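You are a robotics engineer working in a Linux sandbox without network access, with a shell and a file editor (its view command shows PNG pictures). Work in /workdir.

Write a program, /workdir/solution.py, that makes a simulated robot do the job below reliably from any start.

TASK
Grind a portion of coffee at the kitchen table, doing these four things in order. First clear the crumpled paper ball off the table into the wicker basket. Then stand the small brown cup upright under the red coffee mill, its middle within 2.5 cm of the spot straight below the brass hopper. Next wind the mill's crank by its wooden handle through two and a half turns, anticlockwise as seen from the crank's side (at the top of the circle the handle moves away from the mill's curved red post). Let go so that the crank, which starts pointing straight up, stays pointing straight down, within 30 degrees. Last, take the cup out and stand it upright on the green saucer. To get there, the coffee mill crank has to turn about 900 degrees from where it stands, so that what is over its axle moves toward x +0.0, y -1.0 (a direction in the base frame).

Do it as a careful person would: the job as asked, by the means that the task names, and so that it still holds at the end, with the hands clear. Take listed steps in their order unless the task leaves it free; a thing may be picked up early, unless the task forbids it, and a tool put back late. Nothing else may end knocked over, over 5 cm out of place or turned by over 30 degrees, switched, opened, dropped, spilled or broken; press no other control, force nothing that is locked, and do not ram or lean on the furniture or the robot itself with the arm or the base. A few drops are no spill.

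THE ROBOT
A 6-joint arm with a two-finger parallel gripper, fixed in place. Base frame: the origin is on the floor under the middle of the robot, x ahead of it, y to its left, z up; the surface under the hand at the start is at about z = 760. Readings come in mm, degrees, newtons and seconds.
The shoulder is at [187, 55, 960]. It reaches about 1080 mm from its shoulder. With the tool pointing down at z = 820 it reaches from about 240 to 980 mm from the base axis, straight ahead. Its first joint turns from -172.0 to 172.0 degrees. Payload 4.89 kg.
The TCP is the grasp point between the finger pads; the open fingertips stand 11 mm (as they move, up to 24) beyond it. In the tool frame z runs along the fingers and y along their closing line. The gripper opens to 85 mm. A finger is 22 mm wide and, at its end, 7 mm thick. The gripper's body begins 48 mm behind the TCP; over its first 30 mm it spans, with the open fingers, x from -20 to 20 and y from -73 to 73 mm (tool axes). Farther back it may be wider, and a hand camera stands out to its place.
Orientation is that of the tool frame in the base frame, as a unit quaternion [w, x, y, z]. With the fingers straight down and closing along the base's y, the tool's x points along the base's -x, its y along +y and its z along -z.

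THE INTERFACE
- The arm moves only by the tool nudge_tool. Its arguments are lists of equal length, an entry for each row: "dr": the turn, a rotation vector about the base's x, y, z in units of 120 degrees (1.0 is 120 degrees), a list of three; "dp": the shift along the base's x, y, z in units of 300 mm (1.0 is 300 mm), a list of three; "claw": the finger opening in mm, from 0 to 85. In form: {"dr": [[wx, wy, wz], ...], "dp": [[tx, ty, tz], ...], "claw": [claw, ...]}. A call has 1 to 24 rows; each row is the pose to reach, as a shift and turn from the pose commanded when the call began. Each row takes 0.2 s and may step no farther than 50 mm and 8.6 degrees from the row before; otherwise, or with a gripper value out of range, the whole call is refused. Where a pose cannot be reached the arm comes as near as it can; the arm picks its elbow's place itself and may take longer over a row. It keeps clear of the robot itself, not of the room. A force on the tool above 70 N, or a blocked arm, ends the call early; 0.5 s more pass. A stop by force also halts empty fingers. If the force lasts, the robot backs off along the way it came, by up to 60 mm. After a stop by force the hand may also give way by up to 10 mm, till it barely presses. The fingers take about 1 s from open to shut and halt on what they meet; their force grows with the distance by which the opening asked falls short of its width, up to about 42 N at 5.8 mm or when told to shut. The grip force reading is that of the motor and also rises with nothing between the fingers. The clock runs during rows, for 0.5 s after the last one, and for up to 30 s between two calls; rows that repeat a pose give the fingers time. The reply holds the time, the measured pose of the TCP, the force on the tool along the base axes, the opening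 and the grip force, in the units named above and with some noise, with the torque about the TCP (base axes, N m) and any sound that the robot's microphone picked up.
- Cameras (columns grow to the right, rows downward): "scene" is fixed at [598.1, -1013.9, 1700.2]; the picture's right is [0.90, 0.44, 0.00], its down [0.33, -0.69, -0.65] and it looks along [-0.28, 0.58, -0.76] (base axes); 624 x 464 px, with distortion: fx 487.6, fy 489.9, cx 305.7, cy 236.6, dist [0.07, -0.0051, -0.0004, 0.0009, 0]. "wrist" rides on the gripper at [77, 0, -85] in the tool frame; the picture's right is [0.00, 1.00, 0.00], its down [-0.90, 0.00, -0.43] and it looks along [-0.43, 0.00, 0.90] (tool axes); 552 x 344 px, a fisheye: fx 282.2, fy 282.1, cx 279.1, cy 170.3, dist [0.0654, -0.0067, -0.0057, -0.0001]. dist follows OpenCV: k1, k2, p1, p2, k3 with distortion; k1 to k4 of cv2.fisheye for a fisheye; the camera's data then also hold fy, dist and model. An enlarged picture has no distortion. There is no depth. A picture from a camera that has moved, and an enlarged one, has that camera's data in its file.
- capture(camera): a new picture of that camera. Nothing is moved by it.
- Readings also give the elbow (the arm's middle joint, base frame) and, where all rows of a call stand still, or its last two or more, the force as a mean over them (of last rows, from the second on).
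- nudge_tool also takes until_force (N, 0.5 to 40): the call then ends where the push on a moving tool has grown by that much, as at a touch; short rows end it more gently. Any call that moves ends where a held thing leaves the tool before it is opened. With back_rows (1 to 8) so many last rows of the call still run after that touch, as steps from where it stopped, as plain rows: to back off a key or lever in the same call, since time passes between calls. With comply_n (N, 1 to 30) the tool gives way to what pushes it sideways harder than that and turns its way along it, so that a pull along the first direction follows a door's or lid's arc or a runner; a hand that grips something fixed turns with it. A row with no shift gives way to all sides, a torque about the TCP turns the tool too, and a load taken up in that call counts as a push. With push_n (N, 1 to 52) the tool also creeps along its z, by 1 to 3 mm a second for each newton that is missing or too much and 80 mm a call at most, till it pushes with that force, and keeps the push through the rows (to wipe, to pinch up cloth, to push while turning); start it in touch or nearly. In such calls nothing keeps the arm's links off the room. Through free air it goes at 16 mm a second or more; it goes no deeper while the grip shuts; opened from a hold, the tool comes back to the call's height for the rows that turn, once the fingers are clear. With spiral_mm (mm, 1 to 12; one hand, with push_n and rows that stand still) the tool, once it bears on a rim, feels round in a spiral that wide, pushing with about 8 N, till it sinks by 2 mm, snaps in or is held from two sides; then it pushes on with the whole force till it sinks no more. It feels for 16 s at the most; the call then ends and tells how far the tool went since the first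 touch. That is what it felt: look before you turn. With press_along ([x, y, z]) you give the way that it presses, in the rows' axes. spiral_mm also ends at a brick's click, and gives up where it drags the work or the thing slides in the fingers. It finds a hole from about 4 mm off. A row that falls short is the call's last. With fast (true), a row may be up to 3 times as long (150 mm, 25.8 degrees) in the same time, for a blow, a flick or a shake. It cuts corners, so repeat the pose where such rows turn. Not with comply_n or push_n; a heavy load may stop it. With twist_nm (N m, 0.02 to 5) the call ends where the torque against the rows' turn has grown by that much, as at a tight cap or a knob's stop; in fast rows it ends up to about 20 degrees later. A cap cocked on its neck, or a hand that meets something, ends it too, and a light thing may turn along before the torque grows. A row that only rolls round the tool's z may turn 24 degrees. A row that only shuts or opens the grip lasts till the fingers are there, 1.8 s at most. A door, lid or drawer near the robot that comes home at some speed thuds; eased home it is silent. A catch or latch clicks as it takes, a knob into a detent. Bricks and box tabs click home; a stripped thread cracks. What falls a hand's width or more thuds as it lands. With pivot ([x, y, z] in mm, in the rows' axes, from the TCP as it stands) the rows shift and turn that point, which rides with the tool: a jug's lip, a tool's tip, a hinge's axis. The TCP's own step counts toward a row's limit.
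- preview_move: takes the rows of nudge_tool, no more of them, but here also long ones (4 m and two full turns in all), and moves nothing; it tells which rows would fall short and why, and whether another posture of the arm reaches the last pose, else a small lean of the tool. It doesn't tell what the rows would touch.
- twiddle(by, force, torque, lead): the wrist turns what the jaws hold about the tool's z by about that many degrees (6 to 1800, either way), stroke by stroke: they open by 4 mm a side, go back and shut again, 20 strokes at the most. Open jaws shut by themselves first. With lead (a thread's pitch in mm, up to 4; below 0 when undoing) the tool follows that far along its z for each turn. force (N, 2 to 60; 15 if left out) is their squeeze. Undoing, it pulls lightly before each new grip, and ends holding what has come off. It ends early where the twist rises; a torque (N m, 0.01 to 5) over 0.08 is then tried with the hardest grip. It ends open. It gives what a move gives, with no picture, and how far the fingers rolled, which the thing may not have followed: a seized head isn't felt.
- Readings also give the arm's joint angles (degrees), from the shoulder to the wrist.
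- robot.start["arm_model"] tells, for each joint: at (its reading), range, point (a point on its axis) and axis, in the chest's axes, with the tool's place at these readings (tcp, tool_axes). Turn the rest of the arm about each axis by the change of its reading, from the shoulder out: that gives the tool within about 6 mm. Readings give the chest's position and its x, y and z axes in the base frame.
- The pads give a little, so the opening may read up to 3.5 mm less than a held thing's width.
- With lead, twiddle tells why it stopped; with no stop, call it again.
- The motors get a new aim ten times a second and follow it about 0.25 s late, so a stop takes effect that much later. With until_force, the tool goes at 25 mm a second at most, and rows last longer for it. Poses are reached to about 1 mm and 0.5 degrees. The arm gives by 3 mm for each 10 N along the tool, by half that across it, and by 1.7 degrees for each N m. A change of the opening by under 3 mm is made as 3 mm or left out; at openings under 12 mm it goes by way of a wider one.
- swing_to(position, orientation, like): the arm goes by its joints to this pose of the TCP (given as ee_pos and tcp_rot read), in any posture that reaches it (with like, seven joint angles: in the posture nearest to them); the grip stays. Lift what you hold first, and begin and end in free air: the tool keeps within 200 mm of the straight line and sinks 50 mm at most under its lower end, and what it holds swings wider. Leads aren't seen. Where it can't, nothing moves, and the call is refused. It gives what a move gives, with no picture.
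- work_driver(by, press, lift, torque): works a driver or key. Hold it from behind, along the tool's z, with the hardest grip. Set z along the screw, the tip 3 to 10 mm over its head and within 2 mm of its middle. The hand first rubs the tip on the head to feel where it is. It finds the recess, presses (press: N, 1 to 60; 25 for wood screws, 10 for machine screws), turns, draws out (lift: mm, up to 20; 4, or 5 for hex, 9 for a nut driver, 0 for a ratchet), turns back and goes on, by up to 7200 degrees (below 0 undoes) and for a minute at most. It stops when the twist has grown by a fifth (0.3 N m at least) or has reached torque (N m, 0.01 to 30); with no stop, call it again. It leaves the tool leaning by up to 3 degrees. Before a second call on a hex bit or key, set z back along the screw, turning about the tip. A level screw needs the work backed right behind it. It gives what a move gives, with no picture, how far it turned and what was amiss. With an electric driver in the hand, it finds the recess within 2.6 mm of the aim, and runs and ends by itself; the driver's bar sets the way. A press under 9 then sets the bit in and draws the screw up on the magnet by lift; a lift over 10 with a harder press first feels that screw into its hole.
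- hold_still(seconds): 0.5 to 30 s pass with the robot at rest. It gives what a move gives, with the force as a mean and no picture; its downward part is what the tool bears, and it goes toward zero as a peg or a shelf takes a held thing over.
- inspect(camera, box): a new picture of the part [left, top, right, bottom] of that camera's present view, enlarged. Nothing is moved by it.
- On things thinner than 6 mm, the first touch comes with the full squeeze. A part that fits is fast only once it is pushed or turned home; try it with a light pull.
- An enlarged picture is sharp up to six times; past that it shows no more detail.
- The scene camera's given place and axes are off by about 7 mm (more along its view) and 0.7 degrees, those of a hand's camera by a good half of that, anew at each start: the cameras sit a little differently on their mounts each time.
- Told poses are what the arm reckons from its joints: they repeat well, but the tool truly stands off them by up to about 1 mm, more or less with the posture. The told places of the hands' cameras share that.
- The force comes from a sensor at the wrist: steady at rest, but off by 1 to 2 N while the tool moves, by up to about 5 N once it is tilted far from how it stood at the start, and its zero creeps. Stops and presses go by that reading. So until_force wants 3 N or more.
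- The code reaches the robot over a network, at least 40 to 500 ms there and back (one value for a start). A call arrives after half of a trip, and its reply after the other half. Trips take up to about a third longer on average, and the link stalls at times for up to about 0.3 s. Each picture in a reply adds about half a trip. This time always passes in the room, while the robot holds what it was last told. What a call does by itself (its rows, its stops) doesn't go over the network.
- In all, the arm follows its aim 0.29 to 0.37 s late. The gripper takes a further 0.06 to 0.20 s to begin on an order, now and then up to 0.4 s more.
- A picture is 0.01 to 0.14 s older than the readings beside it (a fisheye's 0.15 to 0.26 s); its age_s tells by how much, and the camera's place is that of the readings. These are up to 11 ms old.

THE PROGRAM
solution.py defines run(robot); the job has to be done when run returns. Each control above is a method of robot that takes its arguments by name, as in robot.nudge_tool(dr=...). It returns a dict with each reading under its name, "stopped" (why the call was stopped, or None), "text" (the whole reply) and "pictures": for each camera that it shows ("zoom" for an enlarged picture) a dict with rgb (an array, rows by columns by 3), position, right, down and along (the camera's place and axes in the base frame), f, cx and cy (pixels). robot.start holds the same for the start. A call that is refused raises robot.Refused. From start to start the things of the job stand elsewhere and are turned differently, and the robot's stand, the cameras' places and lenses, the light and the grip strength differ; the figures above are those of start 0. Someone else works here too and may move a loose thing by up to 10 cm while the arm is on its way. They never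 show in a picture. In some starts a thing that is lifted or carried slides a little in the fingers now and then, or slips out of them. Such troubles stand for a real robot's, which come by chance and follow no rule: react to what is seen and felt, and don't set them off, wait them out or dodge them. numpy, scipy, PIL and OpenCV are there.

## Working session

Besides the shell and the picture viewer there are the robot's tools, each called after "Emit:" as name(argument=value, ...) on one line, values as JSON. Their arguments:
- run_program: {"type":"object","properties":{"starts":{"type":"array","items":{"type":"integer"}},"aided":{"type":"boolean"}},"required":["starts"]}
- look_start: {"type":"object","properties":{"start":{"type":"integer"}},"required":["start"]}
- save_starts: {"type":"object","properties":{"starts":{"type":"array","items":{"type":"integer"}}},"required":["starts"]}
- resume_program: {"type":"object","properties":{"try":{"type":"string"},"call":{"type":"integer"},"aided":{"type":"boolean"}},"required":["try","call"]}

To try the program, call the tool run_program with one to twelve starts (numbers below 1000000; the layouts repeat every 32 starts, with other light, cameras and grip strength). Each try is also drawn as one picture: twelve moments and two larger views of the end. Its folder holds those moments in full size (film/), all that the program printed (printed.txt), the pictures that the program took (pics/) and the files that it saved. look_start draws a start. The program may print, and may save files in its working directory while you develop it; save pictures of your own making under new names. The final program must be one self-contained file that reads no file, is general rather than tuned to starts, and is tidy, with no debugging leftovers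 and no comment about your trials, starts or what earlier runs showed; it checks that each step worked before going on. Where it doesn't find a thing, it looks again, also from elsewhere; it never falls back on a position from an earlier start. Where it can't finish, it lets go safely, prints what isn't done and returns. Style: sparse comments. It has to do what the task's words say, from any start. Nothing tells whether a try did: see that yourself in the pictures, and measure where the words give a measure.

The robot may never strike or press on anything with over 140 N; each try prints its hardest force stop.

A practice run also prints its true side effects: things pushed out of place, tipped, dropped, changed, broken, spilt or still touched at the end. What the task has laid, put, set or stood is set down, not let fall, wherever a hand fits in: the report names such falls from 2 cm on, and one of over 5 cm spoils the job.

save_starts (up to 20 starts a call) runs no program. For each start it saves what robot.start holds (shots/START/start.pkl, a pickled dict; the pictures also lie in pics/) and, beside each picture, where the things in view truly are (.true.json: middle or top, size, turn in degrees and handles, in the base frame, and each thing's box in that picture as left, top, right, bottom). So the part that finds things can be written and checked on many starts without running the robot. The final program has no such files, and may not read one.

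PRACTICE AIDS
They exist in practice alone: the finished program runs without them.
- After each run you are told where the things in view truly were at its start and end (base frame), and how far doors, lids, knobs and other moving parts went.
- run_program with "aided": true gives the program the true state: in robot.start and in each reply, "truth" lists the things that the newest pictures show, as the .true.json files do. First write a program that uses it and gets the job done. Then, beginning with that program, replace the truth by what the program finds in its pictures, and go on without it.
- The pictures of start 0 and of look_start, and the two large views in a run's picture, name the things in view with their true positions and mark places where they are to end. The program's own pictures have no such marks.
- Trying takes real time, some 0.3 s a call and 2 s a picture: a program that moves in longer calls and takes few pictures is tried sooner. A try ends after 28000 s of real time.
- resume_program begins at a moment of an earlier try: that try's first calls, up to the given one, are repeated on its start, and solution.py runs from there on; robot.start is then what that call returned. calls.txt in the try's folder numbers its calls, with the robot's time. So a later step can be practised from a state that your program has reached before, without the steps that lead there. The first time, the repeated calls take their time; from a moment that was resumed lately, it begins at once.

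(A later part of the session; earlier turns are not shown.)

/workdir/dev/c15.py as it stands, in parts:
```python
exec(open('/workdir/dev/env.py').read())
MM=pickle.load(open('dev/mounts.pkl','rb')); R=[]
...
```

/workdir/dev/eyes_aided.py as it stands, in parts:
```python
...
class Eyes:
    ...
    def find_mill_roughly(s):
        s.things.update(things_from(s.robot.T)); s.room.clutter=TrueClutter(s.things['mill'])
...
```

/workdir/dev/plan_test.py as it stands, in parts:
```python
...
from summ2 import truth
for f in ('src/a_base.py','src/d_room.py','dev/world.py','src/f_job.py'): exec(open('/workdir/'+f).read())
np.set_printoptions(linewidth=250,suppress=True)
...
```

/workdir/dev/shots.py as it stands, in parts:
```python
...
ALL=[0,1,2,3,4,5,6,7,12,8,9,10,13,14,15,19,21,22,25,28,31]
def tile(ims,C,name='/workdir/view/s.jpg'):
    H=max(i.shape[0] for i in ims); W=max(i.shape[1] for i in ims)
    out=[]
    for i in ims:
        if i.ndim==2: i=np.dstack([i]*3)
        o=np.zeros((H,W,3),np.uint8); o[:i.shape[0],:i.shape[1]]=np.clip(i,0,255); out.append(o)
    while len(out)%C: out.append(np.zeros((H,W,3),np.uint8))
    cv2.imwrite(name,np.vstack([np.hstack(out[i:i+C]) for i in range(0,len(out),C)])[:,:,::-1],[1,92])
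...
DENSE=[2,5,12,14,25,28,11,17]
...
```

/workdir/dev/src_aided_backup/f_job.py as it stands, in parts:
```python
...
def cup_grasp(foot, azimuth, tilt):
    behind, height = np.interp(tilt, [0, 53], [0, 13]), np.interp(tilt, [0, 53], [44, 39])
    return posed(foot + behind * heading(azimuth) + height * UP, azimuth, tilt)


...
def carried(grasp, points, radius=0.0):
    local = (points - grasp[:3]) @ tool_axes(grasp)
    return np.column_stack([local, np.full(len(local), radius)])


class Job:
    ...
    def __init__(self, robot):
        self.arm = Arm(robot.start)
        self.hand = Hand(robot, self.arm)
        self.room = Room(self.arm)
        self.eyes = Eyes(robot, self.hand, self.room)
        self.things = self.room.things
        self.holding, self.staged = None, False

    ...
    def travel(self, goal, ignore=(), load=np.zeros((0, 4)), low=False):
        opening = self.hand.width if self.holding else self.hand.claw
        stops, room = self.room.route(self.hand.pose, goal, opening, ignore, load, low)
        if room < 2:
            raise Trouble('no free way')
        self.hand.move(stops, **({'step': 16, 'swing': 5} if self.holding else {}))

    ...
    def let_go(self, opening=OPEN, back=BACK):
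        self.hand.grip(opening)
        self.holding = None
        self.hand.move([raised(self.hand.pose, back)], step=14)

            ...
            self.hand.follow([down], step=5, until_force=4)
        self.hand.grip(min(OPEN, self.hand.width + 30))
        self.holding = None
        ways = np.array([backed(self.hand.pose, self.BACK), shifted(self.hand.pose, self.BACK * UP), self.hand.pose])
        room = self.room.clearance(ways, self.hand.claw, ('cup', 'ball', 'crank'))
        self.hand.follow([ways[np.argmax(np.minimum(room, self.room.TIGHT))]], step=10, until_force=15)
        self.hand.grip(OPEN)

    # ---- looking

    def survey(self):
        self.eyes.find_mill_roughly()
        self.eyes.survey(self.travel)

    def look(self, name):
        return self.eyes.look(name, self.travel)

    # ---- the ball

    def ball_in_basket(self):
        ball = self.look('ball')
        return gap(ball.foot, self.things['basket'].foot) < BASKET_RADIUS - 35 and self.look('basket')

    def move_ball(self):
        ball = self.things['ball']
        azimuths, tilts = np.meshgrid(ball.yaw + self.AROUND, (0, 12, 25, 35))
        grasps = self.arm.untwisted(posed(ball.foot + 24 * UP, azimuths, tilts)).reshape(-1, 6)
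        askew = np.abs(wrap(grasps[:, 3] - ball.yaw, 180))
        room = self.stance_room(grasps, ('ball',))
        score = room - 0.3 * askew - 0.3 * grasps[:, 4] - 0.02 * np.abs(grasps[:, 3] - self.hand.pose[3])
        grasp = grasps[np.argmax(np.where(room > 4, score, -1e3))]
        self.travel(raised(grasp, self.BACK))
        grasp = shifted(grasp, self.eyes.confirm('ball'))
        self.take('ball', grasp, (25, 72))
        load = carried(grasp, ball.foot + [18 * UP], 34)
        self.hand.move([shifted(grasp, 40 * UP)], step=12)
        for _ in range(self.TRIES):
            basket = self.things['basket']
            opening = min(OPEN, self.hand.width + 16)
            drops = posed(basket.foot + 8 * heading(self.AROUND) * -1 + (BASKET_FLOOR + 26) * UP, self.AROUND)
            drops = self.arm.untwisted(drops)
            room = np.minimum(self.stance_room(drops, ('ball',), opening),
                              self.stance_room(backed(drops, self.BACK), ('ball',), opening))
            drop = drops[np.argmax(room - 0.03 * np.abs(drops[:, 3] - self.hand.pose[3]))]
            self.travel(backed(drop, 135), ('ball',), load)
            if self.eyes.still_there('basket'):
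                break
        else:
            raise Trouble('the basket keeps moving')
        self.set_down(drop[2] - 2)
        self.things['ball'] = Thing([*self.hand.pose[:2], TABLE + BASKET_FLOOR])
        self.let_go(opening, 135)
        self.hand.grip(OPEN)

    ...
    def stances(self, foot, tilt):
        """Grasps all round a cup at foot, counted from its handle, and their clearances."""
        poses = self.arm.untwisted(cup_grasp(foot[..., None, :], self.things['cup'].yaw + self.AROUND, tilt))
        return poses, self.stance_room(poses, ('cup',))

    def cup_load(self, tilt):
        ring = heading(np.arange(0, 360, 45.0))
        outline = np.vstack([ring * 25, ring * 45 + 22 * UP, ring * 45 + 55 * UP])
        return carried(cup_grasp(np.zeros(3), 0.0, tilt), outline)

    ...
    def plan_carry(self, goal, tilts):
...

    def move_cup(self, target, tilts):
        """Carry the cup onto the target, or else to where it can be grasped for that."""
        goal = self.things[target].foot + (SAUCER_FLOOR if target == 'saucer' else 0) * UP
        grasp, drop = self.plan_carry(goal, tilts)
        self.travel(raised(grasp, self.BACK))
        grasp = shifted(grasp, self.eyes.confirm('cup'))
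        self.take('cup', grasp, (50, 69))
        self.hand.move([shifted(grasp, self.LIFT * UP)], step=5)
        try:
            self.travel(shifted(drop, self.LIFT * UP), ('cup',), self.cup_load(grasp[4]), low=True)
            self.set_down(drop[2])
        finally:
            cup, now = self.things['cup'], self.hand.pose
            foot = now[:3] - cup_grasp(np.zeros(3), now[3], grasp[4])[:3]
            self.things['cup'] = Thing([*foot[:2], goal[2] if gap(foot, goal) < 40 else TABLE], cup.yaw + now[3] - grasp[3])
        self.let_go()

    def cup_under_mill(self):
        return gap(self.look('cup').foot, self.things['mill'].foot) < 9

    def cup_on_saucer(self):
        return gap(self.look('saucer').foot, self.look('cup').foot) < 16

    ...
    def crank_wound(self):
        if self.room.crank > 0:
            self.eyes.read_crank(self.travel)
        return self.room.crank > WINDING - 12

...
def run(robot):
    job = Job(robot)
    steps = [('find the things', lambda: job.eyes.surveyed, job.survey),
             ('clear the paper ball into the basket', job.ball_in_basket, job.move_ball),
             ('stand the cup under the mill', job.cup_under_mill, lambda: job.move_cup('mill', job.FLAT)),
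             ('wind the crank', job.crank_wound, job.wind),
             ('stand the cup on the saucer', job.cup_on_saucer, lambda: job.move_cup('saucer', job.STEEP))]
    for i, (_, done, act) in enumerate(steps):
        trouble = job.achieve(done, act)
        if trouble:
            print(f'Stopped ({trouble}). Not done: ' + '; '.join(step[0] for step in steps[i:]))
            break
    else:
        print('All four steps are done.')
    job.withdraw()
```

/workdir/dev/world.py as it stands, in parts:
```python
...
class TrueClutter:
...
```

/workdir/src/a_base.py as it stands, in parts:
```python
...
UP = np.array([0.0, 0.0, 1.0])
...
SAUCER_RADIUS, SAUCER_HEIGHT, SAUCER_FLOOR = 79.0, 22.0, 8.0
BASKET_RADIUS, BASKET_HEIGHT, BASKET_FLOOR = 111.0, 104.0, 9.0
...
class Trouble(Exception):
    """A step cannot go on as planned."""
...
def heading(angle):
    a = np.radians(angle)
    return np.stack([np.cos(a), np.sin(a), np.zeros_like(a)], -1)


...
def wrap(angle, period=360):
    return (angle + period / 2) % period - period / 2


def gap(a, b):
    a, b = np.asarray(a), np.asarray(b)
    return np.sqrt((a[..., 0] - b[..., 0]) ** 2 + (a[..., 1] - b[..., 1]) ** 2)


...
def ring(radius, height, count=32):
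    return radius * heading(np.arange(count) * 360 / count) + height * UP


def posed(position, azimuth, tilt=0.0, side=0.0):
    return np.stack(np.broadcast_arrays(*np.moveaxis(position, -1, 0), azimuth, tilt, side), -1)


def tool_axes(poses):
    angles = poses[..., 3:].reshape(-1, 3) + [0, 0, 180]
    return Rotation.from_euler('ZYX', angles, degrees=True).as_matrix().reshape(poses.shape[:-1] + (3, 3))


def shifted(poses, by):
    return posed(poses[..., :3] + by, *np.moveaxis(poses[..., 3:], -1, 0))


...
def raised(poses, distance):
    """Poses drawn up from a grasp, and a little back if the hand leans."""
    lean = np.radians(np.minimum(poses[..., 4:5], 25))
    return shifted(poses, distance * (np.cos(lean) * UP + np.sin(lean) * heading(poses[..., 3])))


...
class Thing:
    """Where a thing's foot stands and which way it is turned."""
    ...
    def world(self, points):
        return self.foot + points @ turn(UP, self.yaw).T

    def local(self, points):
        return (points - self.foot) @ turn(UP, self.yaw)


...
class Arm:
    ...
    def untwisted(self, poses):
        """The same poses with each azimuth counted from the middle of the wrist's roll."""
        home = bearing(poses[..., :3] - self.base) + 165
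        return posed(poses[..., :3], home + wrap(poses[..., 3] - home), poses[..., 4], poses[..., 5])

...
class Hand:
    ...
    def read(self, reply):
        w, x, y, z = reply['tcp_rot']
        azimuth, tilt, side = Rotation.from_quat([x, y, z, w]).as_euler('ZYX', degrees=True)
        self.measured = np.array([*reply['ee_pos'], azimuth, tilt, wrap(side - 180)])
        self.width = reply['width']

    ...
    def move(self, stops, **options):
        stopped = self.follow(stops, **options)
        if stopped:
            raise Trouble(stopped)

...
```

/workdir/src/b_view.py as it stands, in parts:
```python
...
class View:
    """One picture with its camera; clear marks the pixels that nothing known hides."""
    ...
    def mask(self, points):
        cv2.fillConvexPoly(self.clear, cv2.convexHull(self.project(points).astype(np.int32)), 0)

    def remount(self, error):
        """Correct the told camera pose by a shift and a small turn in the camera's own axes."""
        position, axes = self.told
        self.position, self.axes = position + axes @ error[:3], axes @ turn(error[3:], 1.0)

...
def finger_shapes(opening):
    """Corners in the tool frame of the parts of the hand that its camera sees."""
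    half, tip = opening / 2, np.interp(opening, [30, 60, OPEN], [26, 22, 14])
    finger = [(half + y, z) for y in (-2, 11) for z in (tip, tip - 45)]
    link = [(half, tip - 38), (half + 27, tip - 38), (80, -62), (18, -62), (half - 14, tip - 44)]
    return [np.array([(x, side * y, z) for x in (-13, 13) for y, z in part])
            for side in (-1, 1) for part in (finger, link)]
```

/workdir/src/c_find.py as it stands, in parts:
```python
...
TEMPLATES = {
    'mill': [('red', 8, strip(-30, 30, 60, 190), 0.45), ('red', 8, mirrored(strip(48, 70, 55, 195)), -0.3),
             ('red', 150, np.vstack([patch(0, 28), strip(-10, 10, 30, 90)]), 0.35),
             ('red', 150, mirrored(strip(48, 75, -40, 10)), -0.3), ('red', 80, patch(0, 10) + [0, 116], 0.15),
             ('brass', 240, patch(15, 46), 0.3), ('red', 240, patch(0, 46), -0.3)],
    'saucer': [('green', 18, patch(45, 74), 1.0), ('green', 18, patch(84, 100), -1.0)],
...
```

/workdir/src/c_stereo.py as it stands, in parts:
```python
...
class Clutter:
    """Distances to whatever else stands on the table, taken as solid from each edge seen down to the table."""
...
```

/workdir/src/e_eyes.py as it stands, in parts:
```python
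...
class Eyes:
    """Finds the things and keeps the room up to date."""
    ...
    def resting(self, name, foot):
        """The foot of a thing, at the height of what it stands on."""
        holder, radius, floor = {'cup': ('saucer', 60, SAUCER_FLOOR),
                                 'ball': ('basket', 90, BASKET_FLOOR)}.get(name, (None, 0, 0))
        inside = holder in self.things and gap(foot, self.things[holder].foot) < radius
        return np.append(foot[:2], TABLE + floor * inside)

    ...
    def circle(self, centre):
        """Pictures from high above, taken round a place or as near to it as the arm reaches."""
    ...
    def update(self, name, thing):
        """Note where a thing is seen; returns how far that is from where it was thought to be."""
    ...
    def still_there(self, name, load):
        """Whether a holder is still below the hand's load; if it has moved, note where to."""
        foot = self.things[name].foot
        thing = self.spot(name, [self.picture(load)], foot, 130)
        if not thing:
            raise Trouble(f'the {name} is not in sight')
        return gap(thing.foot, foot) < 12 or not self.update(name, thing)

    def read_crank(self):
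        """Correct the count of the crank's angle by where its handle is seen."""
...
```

```bash
cd /workdir && cat dev/env.py dev/eyes_aided.py dev/tail_aided.py dev/log.py dev/sheet.py dev/par.sh; ls dev runs
```

```text
import sys,pickle,glob,time,json,os
sys.path.insert(0,'/workdir/dev')
for f in sorted(glob.glob('/workdir/src/*.py')):
    exec(compile(open(f).read(),f,'exec'))
exec(open('/workdir/dev/world.py').read())
from shots import load,ALL,tile,DENSE,dense_load
np.set_printoptions(suppress=True,linewidth=200,precision=2)
def mkview(s,cast=None,mount=None):
    v=View(s['pic'],cast); v.rgb=s['pic']['rgb']; v.shot=s
    if s['cam']=='wrist':
        held=s['tag'].startswith('still'); v.mask_hand(s['pose'],36 if held else 85,held)
        if mount is not None: v.remount(mount)
    return v
def show(v):
    t=v.tones
    return np.dstack([128+t[...,0]*150,128+t[...,2]*70,128+t[...,1]*100])*(0.5+0.5*v.clear[...,None])

import pickle
class Spy:
    """logs truth changes and calls"""
    def __init__(s,robot):
        s.robot=robot; s.start=robot.start; s.Refused=robot.Refused; s.T={}; s.t=0; s.pos=robot.start['ee_pos']; s.log=[]; s.note(robot.start)
    def note(s,r):
        if 'ee_pos' in r: s.pos=r['ee_pos']
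        s.t=r.get('t',s.t)
        for t in r.get('truth',[]): s.T[t['name']]=t
        s.log.append((s.t,s.pos,r.get('width'),r.get('force'),r.get('stopped'),{t['name']:(t.get('centre'),t.get('yaw'),t.get('tilt'),t.get('now')) for t in r.get('truth',[])}))
        return r
    def __getattr__(s,n):
        f=getattr(s.robot,n)
        return lambda **k: s.note(f(**k))
class Eyes:
    def __init__(s,robot,hand,room):
        s.robot,s.hand,s.room=robot,hand,room; s.things=room.things; s.surveyed=False; s.shots=[]
        s.shots.append(dict(tag='start',pic=robot.start['pictures']['scene'],pose=hand.pose.copy(),truth=dict(robot.T),cam='scene'))
        s.shots.append(dict(tag='start',pic=robot.start['pictures']['wrist'],pose=hand.pose.copy(),truth=dict(robot.T),cam='wrist'))
    def snap(s,tag,cam='wrist'):
        s.robot.hold_still(seconds=0.5)
        r=s.robot.capture(camera=cam)
        s.shots.append(dict(tag=tag,pic=r['pictures'][cam],pose=s.hand.measured.copy(),truth=dict(s.robot.T),cam=cam,seen=[t['name'] for t in r['truth']],t=s.robot.t,crank=s.room.crank,believed={k:(v.foot.copy(),v.yaw) for k,v in s.things.items()}))
        return things_from(s.robot.T)
    def find_mill_roughly(s):
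        s.things.update(things_from(s.robot.T)); s.room.clutter=TrueClutter(s.things['mill'])
    def survey(s,travel):
        arm=s.room.arm; centre=s.things['mill'].world(np.array([-110.,-60,0]))
        home=bearing(arm.base-centre); order=np.arange(-125,126,50.)
        if s.hand.pose[3]>arm.untwisted(posed(centre,home))[3]: order=order[::-1]
        for k in order:
            poses=arm.untwisted(posed(centre+heading(home+k)*np.arange(120,-100,-30)[:,None]+450*UP,home+k,3.))
            ok=s.room.clearance(poses,85)>25
            if not ok.any(): print('skip',k); continue
            travel(poses[np.argmax(ok)]); s.things.update(s.snap('survey'))
        s.snap('survey','scene')
        s.surveyed=True
    def vantage(s,target,tilts,dist):
        az,tilt=np.meshgrid(np.arange(0,360,12.),tilts)
        poses=backed(s.room.arm.untwisted(posed(target,az,tilt)).reshape(-1,6),dist)
        eye=poses[:,:3]+tool_axes(poses)@[77,0,-85]
        return poses,eye
    def look(s,name,travel):
        target=s.things[name].foot+{'cup':59,'ball':18,'basket':60,'saucer':20}[name]*UP
        poses,eye=s.vantage(target,(0,12,24,36),{'basket':230,'saucer':190}.get(name,150))
        ray=target+np.linspace(0.1,1,12)[:,None,None]*(eye-target)
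        sight=s.room.distance(ray,(name,'saucer')).min(0)
        room=s.room.clearance(poses,85)
        score=np.minimum(room,28)*2+np.minimum(sight,35)-0.3*poses[:,4]-0.02*np.linalg.norm((poses-s.hand.pose)*[1,1,1,2.5,2.5,2.5],axis=1)
        travel(poses[np.argmax(score)])
        now=s.snap('look '+name); s.report(name,now); s.things[name]=now[name]
        return s.things[name]
    def report(s,name,now):
        d=now[name].foot-s.things[name].foot
        print(f'{s.robot.t:6.1f} {s.shots[-1]["tag"]:14s} at',np.round(s.things['mill'].local(now[name].foot)),'diff',np.round(d),'yaw',round(wrap(now[name].yaw-s.things[name].yaw)),'tilt',now[name].tilt,'MOVED' if gap(d,[0,0])>12 else '')
    def confirm(s,name):
        now=s.snap('confirm '+name); s.report(name,now); d=now[name].foot-s.things[name].foot; s.things[name]=now[name]
        if gap(d,[0,0])>12: raise Trouble('moved')
        return d*[1,1,0]
    def still_there(s,name):
        now=s.snap('still '+name); s.report(name,now); d=now[name].foot-s.things[name].foot; s.things[name]=now[name]
        return gap(d,[0,0])<8
    def read_crank(s,travel):
        m=s.things['mill']; target=m.world(np.array([100.,0,155]))
        for az,tilt in ((0,0),(90,0),(200,25)):
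            poses=s.room.arm.untwisted(backed(posed(target,m.yaw+az+np.arange(-30,31,10.),tilt),190))
            room=s.room.clearance(poses,85)
            if room.max()<20: continue
            travel(poses[np.argmax(np.minimum(room,28)-0.1*np.abs(np.arange(-30,31,10.)))]); s.snap('crank')
        s.snap('crank','scene')
        print('crank believed',s.room.crank,'true',s.robot.T['coffee mill crank']['now'])

import builtins
def print(*a,**k):
    t=' '.join(str(x) for x in a)
    open('log.txt','a').write(t+'\n')
    if any(w in t for w in ('trouble','Stopped','!!')) or ('MOVED' in t and 'look ball' not in t): builtins.print(t)

_run=run; _Job=Job; JOB=[]
class Job(_Job):
    def __init__(s,robot): super().__init__(robot); JOB.append(s)
    def take(s,name,grasp,widths):
        m=s.things['mill']
        try: super().take(name,grasp,widths)
        finally: print('  take',name,'az',round((grasp[3]-m.yaw)%360),'tilt',grasp[4],'delta',round(wrap(grasp[3]-s.things[name].yaw)),'width',s.hand.width)
    def set_down(s,rest):
        super().set_down(rest); print('  set down dz',round(s.hand.pose[2]-rest,1),'az',round((s.hand.pose[3]-s.things['mill'].yaw)%360),'width',s.hand.width)
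        if s.holding=='cup': s.eyes.snap('held')
def run(robot):
    spy=Spy(robot)
    try: _run(spy)
    finally:
        pickle.dump(dict(shots=JOB[0].eyes.shots,log=spy.log,start={k:v for k,v in robot.start.items() if k!='pictures'}),open('shots.pkl','wb'))
        print('t',spy.t,'calls',len(spy.log))
import sys,pickle,numpy as np
for f in ('src/a_base.py','src/d_room.py','dev/world.py'): exec(open('/workdir/'+f).read())
d=pickle.load(open(sys.argv[1]+'/shots.pkl','rb')); m=things_from(d['shots'][-1]['truth'])['mill']
a,b=(float(x) for x in sys.argv[2:4])
for k,(t,p,w,f,st,T) in enumerate(d['log']):
    if a<=t<=b: print(k,round(t,1),np.round(m.local(np.array(p))),w,f,st,T.get('coffee mill crank',[0]*4)[3],T.get('nutcracker lever'))
import sys,glob,cv2,numpy as np,os
d=sys.argv[1]; fs=sorted(glob.glob(d+'/pics/*.png'))
if len(sys.argv)>2:
    a,b=int(sys.argv[2]),int(sys.argv[3]); fs=[f for f in fs if a<=int(os.path.basename(f)[:3])<=b]
W,H=(440,290) if len(fs)<=16 else (360,240); C=4 if len(fs)<=16 else 5
def fit(f):
    im=cv2.imread(f); o=np.zeros((H,W,3),np.uint8); s=min(H/im.shape[0],W/im.shape[1]); r=cv2.resize(im,None,fx=s,fy=s,interpolation=cv2.INTER_AREA)[:H,:W]; o[:r.shape[0],:r.shape[1]]=r
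    cv2.putText(o,os.path.basename(f)[:-4],(3,16),0,0.55,(255,0,0),2); return o
ims=[fit(f) for f in fs]
while len(ims)%C: ims.append(np.zeros((H,W,3),np.uint8))
cv2.imwrite('/workdir/view/s.jpg',np.vstack([np.hstack(ims[i:i+C]) for i in range(0,len(ims),C)]),[1,90])
export OMP_NUM_THREADS=1 OPENBLAS_NUM_THREADS=1 OPENCV_FOR_THREADS_NUM=1 MALLOC_TRIM_THRESHOLD_=400000000 MALLOC_MMAP_THRESHOLD_=400000000
cd /workdir; s=$1; shift
(python3 $s 0 "$@" > /tmp/o1 2>&1 & python3 $s 1 "$@" > /tmp/o2 2>&1; wait); cat /tmp/o1 /tmp/o2
dev:
__pycache__
build_aided.sh
c1.py
c10.py
c11.py
c12.py
c13.py
c14.py
c15.py
c2.py
c3.py
c4.py
c5.py
c6.py
c7.py
c8.py
c9.py
clutter.npy
collect.py
collect2.py
env.py
eyes_aided.py
grid.py
lib.py
log.py
mont.py
mounts.pkl
par.sh
plan_test.py
scan.py
sheet.py
shots.py
src_aided_backup
summ.py
summ2.py
t1.py
t2.py
t3.py
t4.py
t5.py
tail_aided.py
tri.py
world.py

runs:
003_start0
004_start0
005_start0
006_start0
007_start28
008_start11
009_start11
010_start11
011_start11
012_start32
012_start37
012_start44
012_start47
012_start54
012_start60
017_start0
018_start0
019_start0
019_start1
019_start2
020_start12
020_start3
020_start4
020_start5
020_start6
020_start7
021_start6
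022_start0
022_start6
023_start10
023_start13
023_start14
023_start15
023_start19
023_start21
023_start22
023_start25
023_start28
023_start31
023_start8
023_start9
024_start11
024_start12
024_start14
024_start17
024_start2
024_start25
024_start28
024_start5
```

```bash
cd /workdir && python3 - <<'E'
import re
p='src/f_job.py'; s=open(p).read()
s=s.replace("Eyes(robot, self.hand, self.room)","Eyes(robot, self.hand, self.room, self.travel)")
s=s.replace('''    # ---- looking

    def survey(self):
        self.eyes.find_mill_roughly()
        self.eyes.survey(self.travel)

    def look(self, name):
        return self.eyes.look(name, self.travel)

''','')
s=s.replace('''        ball = self.look('ball')
        return gap(ball.foot, self.things['basket'].foot) < BASKET_RADIUS - 35 and self.look('basket')
''','''        return gap(self.eyes.look('basket').foot, self.eyes.look('ball').foot) < BASKET_RADIUS - 35
''')
s=s.replace("np.meshgrid(ball.yaw + self.AROUND, (0, 12, 25, 35))","np.meshgrid(self.AROUND, (0, 12, 25, 35))")
s=s.replace("        askew = np.abs(wrap(grasps[:, 3] - ball.yaw, 180))\n","")
s=s.replace("room - 0.3 * askew - 0.3","room - 0.3")
s=s.replace("load = carried(grasp, ball.foot + [18 * UP], 34)","load = carried(grasp, self.things['ball'].foot + np.vstack([ring(33, 4, 8), ring(33, 34, 8)]))")
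s=s.replace("posed(basket.foot + 8 * heading(self.AROUND) * -1 +","posed(basket.foot - 8 * heading(self.AROUND) +")
s=s.replace("self.eyes.still_there('basket')","self.eyes.still_there('basket', load)")
s=s.replace('''        ring = heading(np.arange(0, 360, 45.0))
        outline = np.vstack([ring * 25, ring * 45 + 22 * UP, ring * 45 + 55 * UP])
''','''        outline = np.vstack([ring(25, 0, 8), ring(45, 22, 8), ring(45, 55, 8)])
''')
s=s.replace("gap(self.look('cup').foot","gap(self.eyes.look('cup').foot").replace("gap(self.look('saucer').foot, self.look('cup').foot)","gap(self.eyes.look('saucer').foot, self.eyes.look('cup').foot)")
s=s.replace("self.eyes.read_crank(self.travel)","self.eyes.read_crank()").replace("WINDING - 12","WINDING - 15")
s=s.replace("lambda: job.eyes.surveyed, job.survey)","lambda: job.room.clutter, job.eyes.survey)")
open(p,'w').write(s)
E
cat dev/world.py; cat dev/shots.py | head -40
```

```text
# dev: truth -> things, and hand-measured clutter
def things_from(truth):
    T={t['name']:t for t in truth} if isinstance(truth,list) else truth
    out={}
    if 'spot under the coffee mill' in T:
        s=T['spot under the coffee mill']; out['mill']=Thing(s['top'],s['yaw'])
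    for n,k in (('paper ball','ball'),('wicker basket','basket'),('coffee cup','cup'),('glass saucer','saucer')):
        if n in T:
            t=T[n]; f=np.array([*t['centre'][:2],t['foot_top_z'][0]])
            if k=='cup': f=f-11*heading(t['yaw'])
            out[k]=Thing(f,t['yaw']); out[k].tilt=t.get('tilt',0)
    return out
class TrueClutter:
    def __init__(s,mill):
        s.mill=mill; s.lo=np.array([-750,-600,0.]); p=np.moveaxis(np.mgrid[-750:450:6.,-600:300:6.,0:420:6.],0,-1).astype(np.float32)
        import os
        if os.path.exists('/workdir/dev/clutter.npy'): s.F=np.load('/workdir/dev/clutter.npy')
        else: s.F=s.exact(p).astype(np.float32); np.save('/workdir/dev/clutter.npy',s.F)
    def distance(s,points):
        i=np.clip(np.rint((s.mill.local(points)-s.lo)/6).astype(int),0,np.array(s.F.shape)-1)
        return s.F[i[...,0],i[...,1],i[...,2]].astype(float)
    def exact(s,p):
        A=lambda *v: np.array(v,float)
        d=[lathed(p,A(x,y,0),[(0,r,0,h)]) for x,y,r,h in ((-90,-225,68,88),(125,-305,52,80),(255,-290,72,38),(-428,-230,116,20),(-100,-435,70,25),(-630,-35,55,240))]
        d+=[rod(p,A(12,-185,16),A(12,-325,14),17),rod(p,A(260,80,66),A(266,3,302),16),block(np.moveaxis(p,-1,0),(200,310),(-125,130),(0,20)),block(np.moveaxis(p,-1,0),(225,295),(-10,110),(0,80))]
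        return np.min(d,0)
import sys,pickle,cv2,numpy as np,glob
def load(n):
    f=sorted(glob.glob(f'/workdir/runs/0[12]*_start{n}/shots.pkl'))
    f=[x for x in f if any(k in x for k in ('019_','020_','023_'))]
    return pickle.load(open(f[-1],'rb'))
ALL=[0,1,2,3,4,5,6,7,12,8,9,10,13,14,15,19,21,22,25,28,31]
def tile(ims,C,name='/workdir/view/s.jpg'):
    H=max(i.shape[0] for i in ims); W=max(i.shape[1] for i in ims)
    out=[]
    for i in ims:
        if i.ndim==2: i=np.dstack([i]*3)
        o=np.zeros((H,W,3),np.uint8); o[:i.shape[0],:i.shape[1]]=np.clip(i,0,255); out.append(o)
    while len(out)%C: out.append(np.zeros((H,W,3),np.uint8))
    cv2.imwrite(name,np.vstack([np.hstack(out[i:i+C]) for i in range(0,len(out),C)])[:,:,::-1],[1,92])
if __name__=='__main__':
    d=load(int(sys.argv[1]))
    tile([s['pic']['rgb'] for s in d['shots'] if s['tag'].startswith(sys.argv[2]) and s['cam']=='wrist'],3)
DENSE=[2,5,12,14,25,28,11,17]
def dense_load(n): return pickle.load(open(f'/workdir/runs/024_start{n}/shots.pkl','rb'))
```

```bash
cd /workdir && python3 - <<'E'
p='src/f_job.py'; s=open(p).read()
a=s.index("    def move_cup(self"); b=s.index("    def cup_under_mill")
s=s[:a]+'''    def over_saucer(self, drop, load):
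        """Bring the held cup over the saucer, wherever that now is; returns the pose that stands it there."""
        for _ in range(self.TRIES):
            self.travel(shifted(drop, 1.5 * self.LIFT * UP), ('cup',), load, low=True)
            if self.eyes.still_there('saucer', load):
                return drop
            drops, room = self.stances(self.things['saucer'].foot + SAUCER_FLOOR * UP, drop[4])
            drop = drops[np.argmax(np.minimum(room, self.ENOUGH) - 0.02 * np.abs(drops[:, 3] - drop[3]))]
        raise Trouble('the saucer keeps moving')

    def move_cup(self, target, tilts):
        """Carry the cup onto the target, or else to where it can be grasped for that."""
        goal = self.things[target].foot + (SAUCER_FLOOR if target == 'saucer' else 0) * UP
        grasp, drop = self.plan_carry(goal, tilts)
        load = self.cup_load(grasp[4])
        self.travel(raised(grasp, self.BACK))
        grasp = shifted(grasp, self.eyes.confirm('cup'))
        self.take('cup', grasp, (50, 69))
        try:
            self.hand.move([shifted(grasp, self.LIFT * UP)], step=5)
            if target == 'saucer' and not self.staged:
                drop = self.over_saucer(drop, load)
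            else:
                self.travel(shifted(drop, self.LIFT * UP), ('cup',), load, low=True)
            self.set_down(drop[2])
        finally:
            now = self.hand.pose
            foot = self.eyes.resting('cup', now[:3] - cup_grasp(np.zeros(3), now[3], grasp[4])[:3])
            self.things['cup'] = Thing(foot, self.things['cup'].yaw + now[3] - grasp[3])
        self.let_go()

'''+s[b:]
open(p,'w').write(s)
E
cat > dev/tail_log.py <<'E'

# ======== dev tail
import builtins, pickle, time as _time
def print(*a,**k):
    t=' '.join(str(x) for x in a)
    open('log.txt','a').write(f'{SPY[0].t:6.1f} '+t+'\n')
    if any(w in t for w in ('trouble','Stopped','!!')): builtins.print(f'{SPY[0].t:6.1f} '+t)
class Spy:
    def __init__(s,robot):
        s.robot=robot; s.start=robot.start; s.Refused=robot.Refused; s.T={}; s.t=0; s.pos=robot.start['ee_pos']; s.log=[]; s.note(robot.start)
    def note(s,r):
        if 'ee_pos' in r: s.pos=r['ee_pos']
        s.t=r.get('t',s.t)
        for t in r.get('truth',[]): s.T[t['name']]=t
        s.log.append((s.t,s.pos,r.get('width'),r.get('force'),r.get('stopped'),{t['name']:(t.get('centre'),t.get('yaw'),t.get('tilt'),t.get('now')) for t in r.get('truth',[])}))
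        return r
    def __getattr__(s,n):
        f=getattr(s.robot,n)
        return lambda **k: s.note(f(**k))
def things_from(T):
    out={}
    if 'spot under the coffee mill' in T:
        s=T['spot under the coffee mill']; out['mill']=Thing(s['top'],s['yaw'])
    for n,k in (('paper ball','ball'),('wicker basket','basket'),('coffee cup','cup'),('glass saucer','saucer')):
        if n in T:
            t=T[n]; f=np.array([*t['centre'][:2],t['foot_top_z'][0]])
            if k=='cup': f=f-11*heading(t['yaw'])
            out[k]=Thing(f,t['yaw']); out[k].tilt=t.get('tilt',0)
    return out
SPY=[];JOB=[];SHOTS=[];TAG=['start']
np.set_printoptions(suppress=True,linewidth=200,precision=1)
def err(name,thing):
    tr=things_from(SPY[0].T).get(name)
    if thing is None: return 'NONE'
    m=JOB[0].things['mill']; at=f'at {np.round(m.local(thing.foot))}'
    if tr is None: return at
    d=thing.foot-tr.foot
    return at+f' err {d} yaw {wrap(thing.yaw-tr.yaw):.0f} tilt {getattr(tr,"tilt",0)}'+(' BIG' if gap(d,[0,0])>10 else '')
_match,_fit,_cup_yaw,_crank_angle=match,fit,cup_yaw,crank_angle
def match(views,template,*a,**k):
    r=_match(views,template,*a,**k); print('      match',[n for n in TEMPLATES if TEMPLATES[n] is template][0],len(views),'score %.2f'%r[0]); return r
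def fit(views,things,mount=None):
    r=_fit(views,things,mount); print('      fit',{k:round(v,2) for k,v in r[1].items()},np.round(r[0],2).tolist() if mount is not None else ''); return r
def cup_yaw(*a):
    r=_cup_yaw(*a); print('      cup yaw lead %.2f'%r[1]); return r
def crank_angle(*a):
    r=_crank_angle(*a); print('      crank',r[0],'lead %.2f'%r[1],'believed',JOB[0].room.crank,'true',SPY[0].T.get('coffee mill crank',{}).get('now')); return r
_Eyes=Eyes
class Eyes(_Eyes):
    def wrist_view(s,data,load=None):
        SHOTS.append(dict(tag=TAG[0],pic=data,pose=s.hand.measured.copy(),width=s.hand.width,load=load,truth=dict(SPY[0].T),t=SPY[0].t,cast=s.cast,mount=s.mount.copy(),crank=s.room.crank,call=len(SPY[0].log),believed={k:(v.foot.copy(),v.yaw) for k,v in s.things.items()}))
        return super().wrist_view(data,load)
    def survey(s,*a):
        TAG[0]='survey'; t0=_time.process_time()
        try: super().survey(*a)
        finally:
            for n,t in s.things.items(): print('survey',n,err(n,t))
            print('survey cpu %.1f'%(_time.process_time()-t0),'shots',len(SHOTS))
    def look_closely(s,name):
        TAG[0]='look '+name; r=super().look_closely(name); print('look',name,r,err(name,s.things[name]),'shot',len(SHOTS)-1); return r
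    def confirm(s,name):
        TAG[0]='confirm '+name
        try: return super().confirm(name)
        finally: print('confirm',name,err(name,s.things[name]),'shot',len(SHOTS)-1)
    def still_there(s,name,load):
        TAG[0]='still '+name; r=super().still_there(name,load); print('still',name,r,err(name,s.things[name]),'shot',len(SHOTS)-1,'' if r else '!!'); return r
    def read_crank(s):
        TAG[0]='crank'; return super().read_crank()
_run=run; _Job=Job
class Job(_Job):
    def __init__(s,robot): super().__init__(robot); JOB.append(s)
    def take(s,name,grasp,widths):
        m=s.things['mill']
        try: super().take(name,grasp,widths)
        finally: print('  take',name,'az',round((grasp[3]-m.yaw)%360),'tilt',grasp[4],'delta',round(wrap(grasp[3]-s.things[name].yaw)),'width',s.hand.width)
    def set_down(s,rest):
        super().set_down(rest); print('  set down dz',round(s.hand.pose[2]-rest,1),'az',round((s.hand.pose[3]-s.things['mill'].yaw)%360),'width',s.hand.width)
def run(robot):
    spy=Spy(robot); SPY.append(spy)
    try: _run(spy)
    finally:
        c=JOB[0].room.clutter
        pickle.dump(dict(shots=SHOTS,log=spy.log,start=robot.start,clutter=getattr(c,'points',None)),open('shots.pkl','wb'))
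        print('t',spy.t,'calls',len(spy.log))
E
cat > dev/build.sh <<'E'
cd /workdir; cat src/a_base.py src/b_view.py src/c_find.py src/c_stereo.py src/d_room.py src/e_eyes.py src/f_job.py $1 > solution.py; python3 -m py_compile solution.py
E
sh dev/build.sh dev/tail_log.py; df -h /workdir | tail -1
```

```text
/dev/vda        252G  2.8G   79G   4% /
```

Emit:
run_program(starts=[0], aided=true)

```text
start 0: the program ran to its end; ended at 333 s after 174 calls; force stops 0; side effects: none; picture: runs/025_start0/film.png
truly, at the start (base frame, mm): paper ball middle [220.0, -781.0, 778.0], turned 56.0 degrees; wicker basket middle [240.0, -365.0, 812.0], turned -101.0 degrees; coffee cup middle [430.0, -530.0, 789.0], turned -63.0 degrees; spot under the coffee mill top [470.0, -445.0, 760.0], turned 0.0 degrees; coffee mill crank middle [550.0, -445.0, 963.0], turned to 0.0 degrees (shut 0.0, open 360.0); glass saucer middle [600.0, -600.0, 771.0], turned 0.0 degrees; nutcracker lever middle [730.0, -410.0, 950.0], turned to 0.0 degrees (shut 0.0, open 76.0)
truly, at the end (base frame, mm): paper ball middle [206.0, -362.0, 784.0], turned 56.0 degrees; wicker basket middle [240.0, -365.0, 812.0], turned -101.0 degrees; coffee cup middle [320.0, -524.0, 789.0], turned 9.0 degrees; spot under the coffee mill top [470.0, -445.0, 760.0], turned 0.0 degrees; coffee mill crank middle [550.0, -445.0, 963.0], turned to 0.0 degrees (shut 0.0, open 360.0); glass saucer middle [600.0, -600.0, 771.0], turned 0.0 degrees; mortar middle [380.0, -670.0, 804.0], turned 0.0 degrees; pestle middle [484.0, -695.0, 776.0], turned 0.0 degrees; glass plate middle [42.0, -675.0, 770.0], turned 0.0 degrees
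truly, parts that move: coffee mill crank turns from 0 (shut) to 360 (open) degrees: 0 at the start, 0 to 0 on the way, 0 at the end; nutcracker lever turns from 0 (shut) to 76 (open) degrees: 0 at the start, 0 to 0 on the way, 0 at the end; pastry press lever turns from 0 (shut) to 76 (open) degrees: 0 at the start, 0 to 0 on the way, 0 at the end
 330.2 Stopped (it did not hold). Not done: stand the cup under the mill; wind the crank; stand the cup on the saucer
```

```bash
cd /workdir && cat runs/025_start0/log.txt
```

```text
   1.0       match mill 2 score 0.73
  64.6       match mill 18 score 0.81
  64.6       match mill 18 score 0.84
  64.6       match saucer 18 score 0.86
  64.6       fit {'saucer': np.float64(0.98)} 
  64.6       fit {'mill': np.float64(0.8), 'saucer': np.float64(0.96)} [-0.26, -2.87, 1.04, -0.34, 0.15, 0.05]
  64.6       match saucer 18 score 0.88
  64.6       fit {'saucer': np.float64(0.99)} 
  64.6       match basket 18 score 0.62
  64.6       match cup 18 score 1.00
  64.6       fit {'cup': np.float64(0.95)} 
  64.6       match ball 18 score 0.86
  64.6 survey mill at [0. 0. 0.] err [-0.2 -0.5  0. ] yaw 0 tilt 0
  64.6 survey saucer at [ 130. -156.    0.] err [-0.3 -1.   0. ] yaw -0 tilt 0
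  64.6 survey basket at [-230.   84.    0.] err [-0.1  3.4  0. ] yaw 101 tilt 0
  64.6 survey cup at [-45. -77.   0.] err [ 0.3 -2.5  0. ] yaw 63 tilt 0
  64.6 survey ball at [-250. -335.    0.] err [-0.1  0.4  0. ] yaw -56 tilt 0
  64.6 survey cpu 88.4 shots 19
  99.5       match basket 1 score 0.74
  99.5 look basket True at [-230.   80.    0.] err [-0.1 -0.6  0. ] yaw 101 tilt 0 shot 19
 104.7       match ball 1 score 0.62
 104.7 look ball True at [-248. -337.    0.] err [ 2.4 -2.1  0. ] yaw -56 tilt 0 shot 20
 107.6       match ball 1 score 0.80
 107.6       match ball 2 score 0.71
 107.6 confirm ball at [-250. -337.    0.] err [-0.1 -2.1  0. ] yaw -56 tilt 0 shot 21
 112.9   take ball az 36 tilt 0.0 delta 36 width 33.1
 122.9       match basket 1 score 0.70
 122.9 still basket True at [-230.   80.    0.] err [-0.1 -0.6  0. ] yaw 101 tilt 0 shot 22 
 130.8   set down dz -1.5 az 36 width 33.1
 139.6       match basket 1 score 0.73
 139.6 look basket True at [-230.   80.    0.] err [-0.1 -0.6  0. ] yaw 101 tilt 0 shot 23
 143.1       match ball 1 score 0.94
 143.1 look ball True at [-262.   83.    9.] err [ 2.1 -1.2  3. ] yaw -56 tilt 0 shot 24
 151.4       match cup 1 score 1.03
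 151.4       fit {'cup': np.float64(1.0)} 
 151.4       cup yaw lead 0.19
 151.4 look cup True at [-44. -77.   0.] err [ 0.6 -2.7  0. ] yaw -5 tilt 0 shot 25
 162.6       match cup 1 score 1.03
 162.6       fit {'cup': np.float64(0.82)} 
 162.6       match cup 2 score 1.01
 162.6       fit {'cup': np.float64(0.92)} 
 162.6 confirm cup at [-44. -77.   0.] err [ 0.6 -2.7  0. ] yaw -5 tilt 0 shot 26
 167.2   take cup az 274 tilt 12.0 delta -18 width 64.8
 186.2   set down dz 0.1 az 346 width 64.8
 192.6       match cup 1 score 1.15
 192.6       fit {'cup': np.float64(1.0)} 
 192.6 look cup True at [-160.  -80.    0.] err [1.7 0.3 0. ] yaw -6 tilt 0 shot 27
 206.4       match cup 1 score 1.05
 206.4       fit {'cup': np.float64(0.98)} 
 206.4       match cup 2 score 1.10
 206.4       fit {'cup': np.float64(0.99)} 
 206.4 confirm cup at [-160.  -80.    0.] err [1.8 0.3 0. ] yaw -6 tilt 0 shot 28
 211.0   take cup az 148 tilt 0.0 delta 144 width 63.5
 216.7   set down dz 0.4 az 148 width 63.5
 222.2       match cup 1 score 1.11
 222.2       fit {'cup': np.float64(1.0)} 
 222.2 look cup True at [-160.  -79.    0.] err [ 0.7 -0.1  0. ] yaw -6 tilt 0 shot 29
 232.5       match cup 1 score 1.07
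 232.5       fit {'cup': np.float64(0.98)} 
 232.5       match cup 2 score 1.09
 232.5       fit {'cup': np.float64(0.99)} 
 232.5 confirm cup at [-160.  -79.    0.] err [ 0.7 -0.1  0. ] yaw -6 tilt 0 shot 30
 237.1   take cup az 148 tilt 0.0 delta 144 width 63.5
 242.9   set down dz 0.2 az 148 width 63.5
 248.6       match cup 1 score 1.14
 248.6       fit {'cup': np.float64(1.0)} 
 248.6 look cup True at [-161.  -81.    0.] err [0.8 0.3 0. ] yaw -5 tilt 0 shot 31
 260.5       match cup 1 score 1.05
 260.5       fit {'cup': np.float64(0.98)} 
 260.5       match cup 2 score 1.08
 260.5       fit {'cup': np.float64(0.99)} 
 260.5 confirm cup at [-161.  -81.    0.] err [0.9 0.3 0. ] yaw -5 tilt 0 shot 32
 265.2   take cup az 148 tilt 0.0 delta 144 width 63.5
 270.9   set down dz 0.1 az 148 width 63.5
 276.4       match cup 1 score 1.13
 276.4       fit {'cup': np.float64(1.0)} 
 276.4 look cup True at [-160.  -80.    0.] err [ 1.7 -0.3  0. ] yaw -5 tilt 0 shot 33
 287.0       match cup 1 score 1.06
 287.0       fit {'cup': np.float64(1.0)} 
 287.0       match cup 2 score 1.09
 287.0       fit {'cup': np.float64(1.0)} 
 287.0 confirm cup at [-160.  -80.    0.] err [ 1.7 -0.2  0. ] yaw -5 tilt 0 shot 34
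 291.6   take cup az 148 tilt 0.0 delta 144 width 63.5
 297.2   set down dz 0.6 az 148 width 63.5
 302.7       match cup 1 score 1.13
 302.7       fit {'cup': np.float64(1.0)} 
 302.7 look cup True at [-160.  -80.    0.] err [0.4 0.3 0. ] yaw -5 tilt 0 shot 35
 314.3       match cup 1 score 1.07
 314.3       fit {'cup': np.float64(0.98)} 
 314.3       match cup 2 score 1.09
 314.3       fit {'cup': np.float64(1.0)} 
 314.3 confirm cup at [-160.  -80.    0.] err [0.4 0.4 0. ] yaw -5 tilt 0 shot 36
 318.9   take cup az 148 tilt 0.0 delta 144 width 63.5
 324.7   set down dz 0.2 az 148 width 63.5
 330.2       match cup 1 score 1.12
 330.2       fit {'cup': np.float64(1.0)} 
 330.2 look cup True at [-160.  -80.    0.] err [ 0.7 -0.4  0. ] yaw -5 tilt 0 shot 37
 330.2 Stopped (it did not hold). Not done: stand the cup under the mill; wind the crank; stand the cup on the saucer
 332.6 t 332.6 calls 175
```

```bash
cd /workdir && cat > dev/env.py <<'E'
import sys,pickle,glob,time,json,os
sys.path.insert(0,'/workdir/dev')
for f in sorted(glob.glob('/workdir/src/*.py')):
    exec(compile(open(f).read(),f,'exec'))
exec(open('/workdir/dev/world.py').read())
from shots import load,ALL,tile,DENSE,dense_load
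np.set_printoptions(suppress=True,linewidth=200,precision=2)
class FakeRobot:
    def __init__(s,start): s.start=start
def mkview(s,cast='own',mount=None):
    v=View(s['pic'],s.get('cast') if isinstance(cast,str) else cast); v.rgb=s['pic']['rgb']; v.shot=s
    pose=s['pose']; load=s.get('load')
    for shape in finger_shapes(s.get('width',85)) + ([] if load is None else [load[:, :3]]):
        v.mask(pose[:3] + shape @ tool_axes(pose).T)
    v.remount(s['mount'] if mount is None else mount)
    return v
def replay(path,k,clutter=True):
    d=pickle.load(open(path+'/shots.pkl','rb')); job=Job(FakeRobot(d['start'])); s=d['shots'][k]
    first=next(x for x in d['shots'] if x['tag'].startswith('look'))
    job.things.update({n:Thing(*v) for n,v in first['believed'].items()})
    job.eyes.mount,job.eyes.cast=first['mount'],first['cast']
    views=[mkview(x,None,first['mount']) for x in d['shots'][1:] if x['tag']=='survey' and x['t']<first['t']]
    if clutter: job.room.clutter=Clutter(views,job.room)
    job.things.update({n:Thing(*v) for n,v in s['believed'].items()}); job.hand.pose=job.arm.untwisted(s['pose']); job.room.crank=s['crank']
    return job,d,views
def show(v):
    t=v.tones
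    return np.dstack([128+t[...,0]*150,128+t[...,2]*70,128+t[...,1]*100])*(0.5+0.5*v.clear[...,None])
def plan_map(job,scale=1.2):
    m=job.things['mill']; im=np.full((int(900*scale),int(1150*scale),3),255,np.uint8)
    px=lambda p:(int((p[0]+720)*scale),int((300-p[1])*scale))
    for x,y,r in ((-90,-225,68),(125,-305,52),(255,-290,72),(-428,-230,116),(-100,-435,70),(-630,-35,55)): cv2.circle(im,px((x,y)),int(r*scale),(200,200,200),1)
    for n,t in job.things.items(): cv2.circle(im,px(m.local(t.foot)),int(dict(mill=52,cup=31,ball=28,saucer=79,basket=111)[n]*scale),(0,160,0),1)
    P=m.local(job.room.clutter.points)
    for p in P[np.argsort(P[:,2])]:
        c=cv2.applyColorMap(np.uint8([[min(255,p[2]*1.7)]]),cv2.COLORMAP_JET)[0,0][::-1]; cv2.circle(im,px(p),2,tuple(int(x) for x in c),-1)
    return im
E
cat > /tmp/t.py <<'E'
exec(open('/workdir/dev/env.py').read())
job,d,views=replay('runs/025_start0',28)
tile([plan_map(job)],1)
m=job.things['mill']
drops,room=job.stances(m.foot,53)
o=np.argsort((drops[:,3]-m.yaw)%360)
print([(round((drops[i,3]-m.yaw)%360),round(room[i],1)) for i in o if room[i]>-20])
job.room.clutter=TrueClutter(m)
drops,room=job.stances(m.foot,53)
print([(round((drops[i,3]-m.yaw)%360),round(room[i],1)) for i in o if room[i]>-20])
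E
time python3 /tmp/t.py
```

```text
[(178, np.float64(-17.2)), (184, np.float64(-12.2)), (190, np.float64(-3.8)), (196, np.float64(7.1)), (202, np.float64(12.9)), (208, np.float64(17.3)), (214, np.float64(17.6)), (220, np.float64(17.6)), (226, np.float64(17.6)), (232, np.float64(5.0)), (238, np.float64(5.0)), (244, np.float64(0.0)), (250, np.float64(0.0)), (256, np.float64(5.0)), (262, np.float64(0.0)), (268, np.float64(0.0)), (274, np.float64(5.0)), (328, np.float64(-7.3)), (334, np.float64(-13.1))]
[(64, np.float64(-18.4)), (70, np.float64(-18.3)), (178, np.float64(-17.2)), (184, np.float64(-12.2)), (190, np.float64(-3.8)), (196, np.float64(7.1)), (202, np.float64(12.9)), (208, np.float64(17.3)), (214, np.float64(17.6)), (220, np.float64(17.6)), (226, np.float64(17.6)), (232, np.float64(2.0)), (238, np.float64(-4.0)), (244, np.float64(-4.0)), (250, np.float64(-4.0)), (256, np.float64(-4.0)), (262, np.float64(2.3)), (268, np.float64(13.7)), (274, np.float64(15.4)), (328, np.float64(-7.3)), (334, np.float64(-13.1))]
real	7m23.024s
user	6m6.212s
sys	0m12.789s
```

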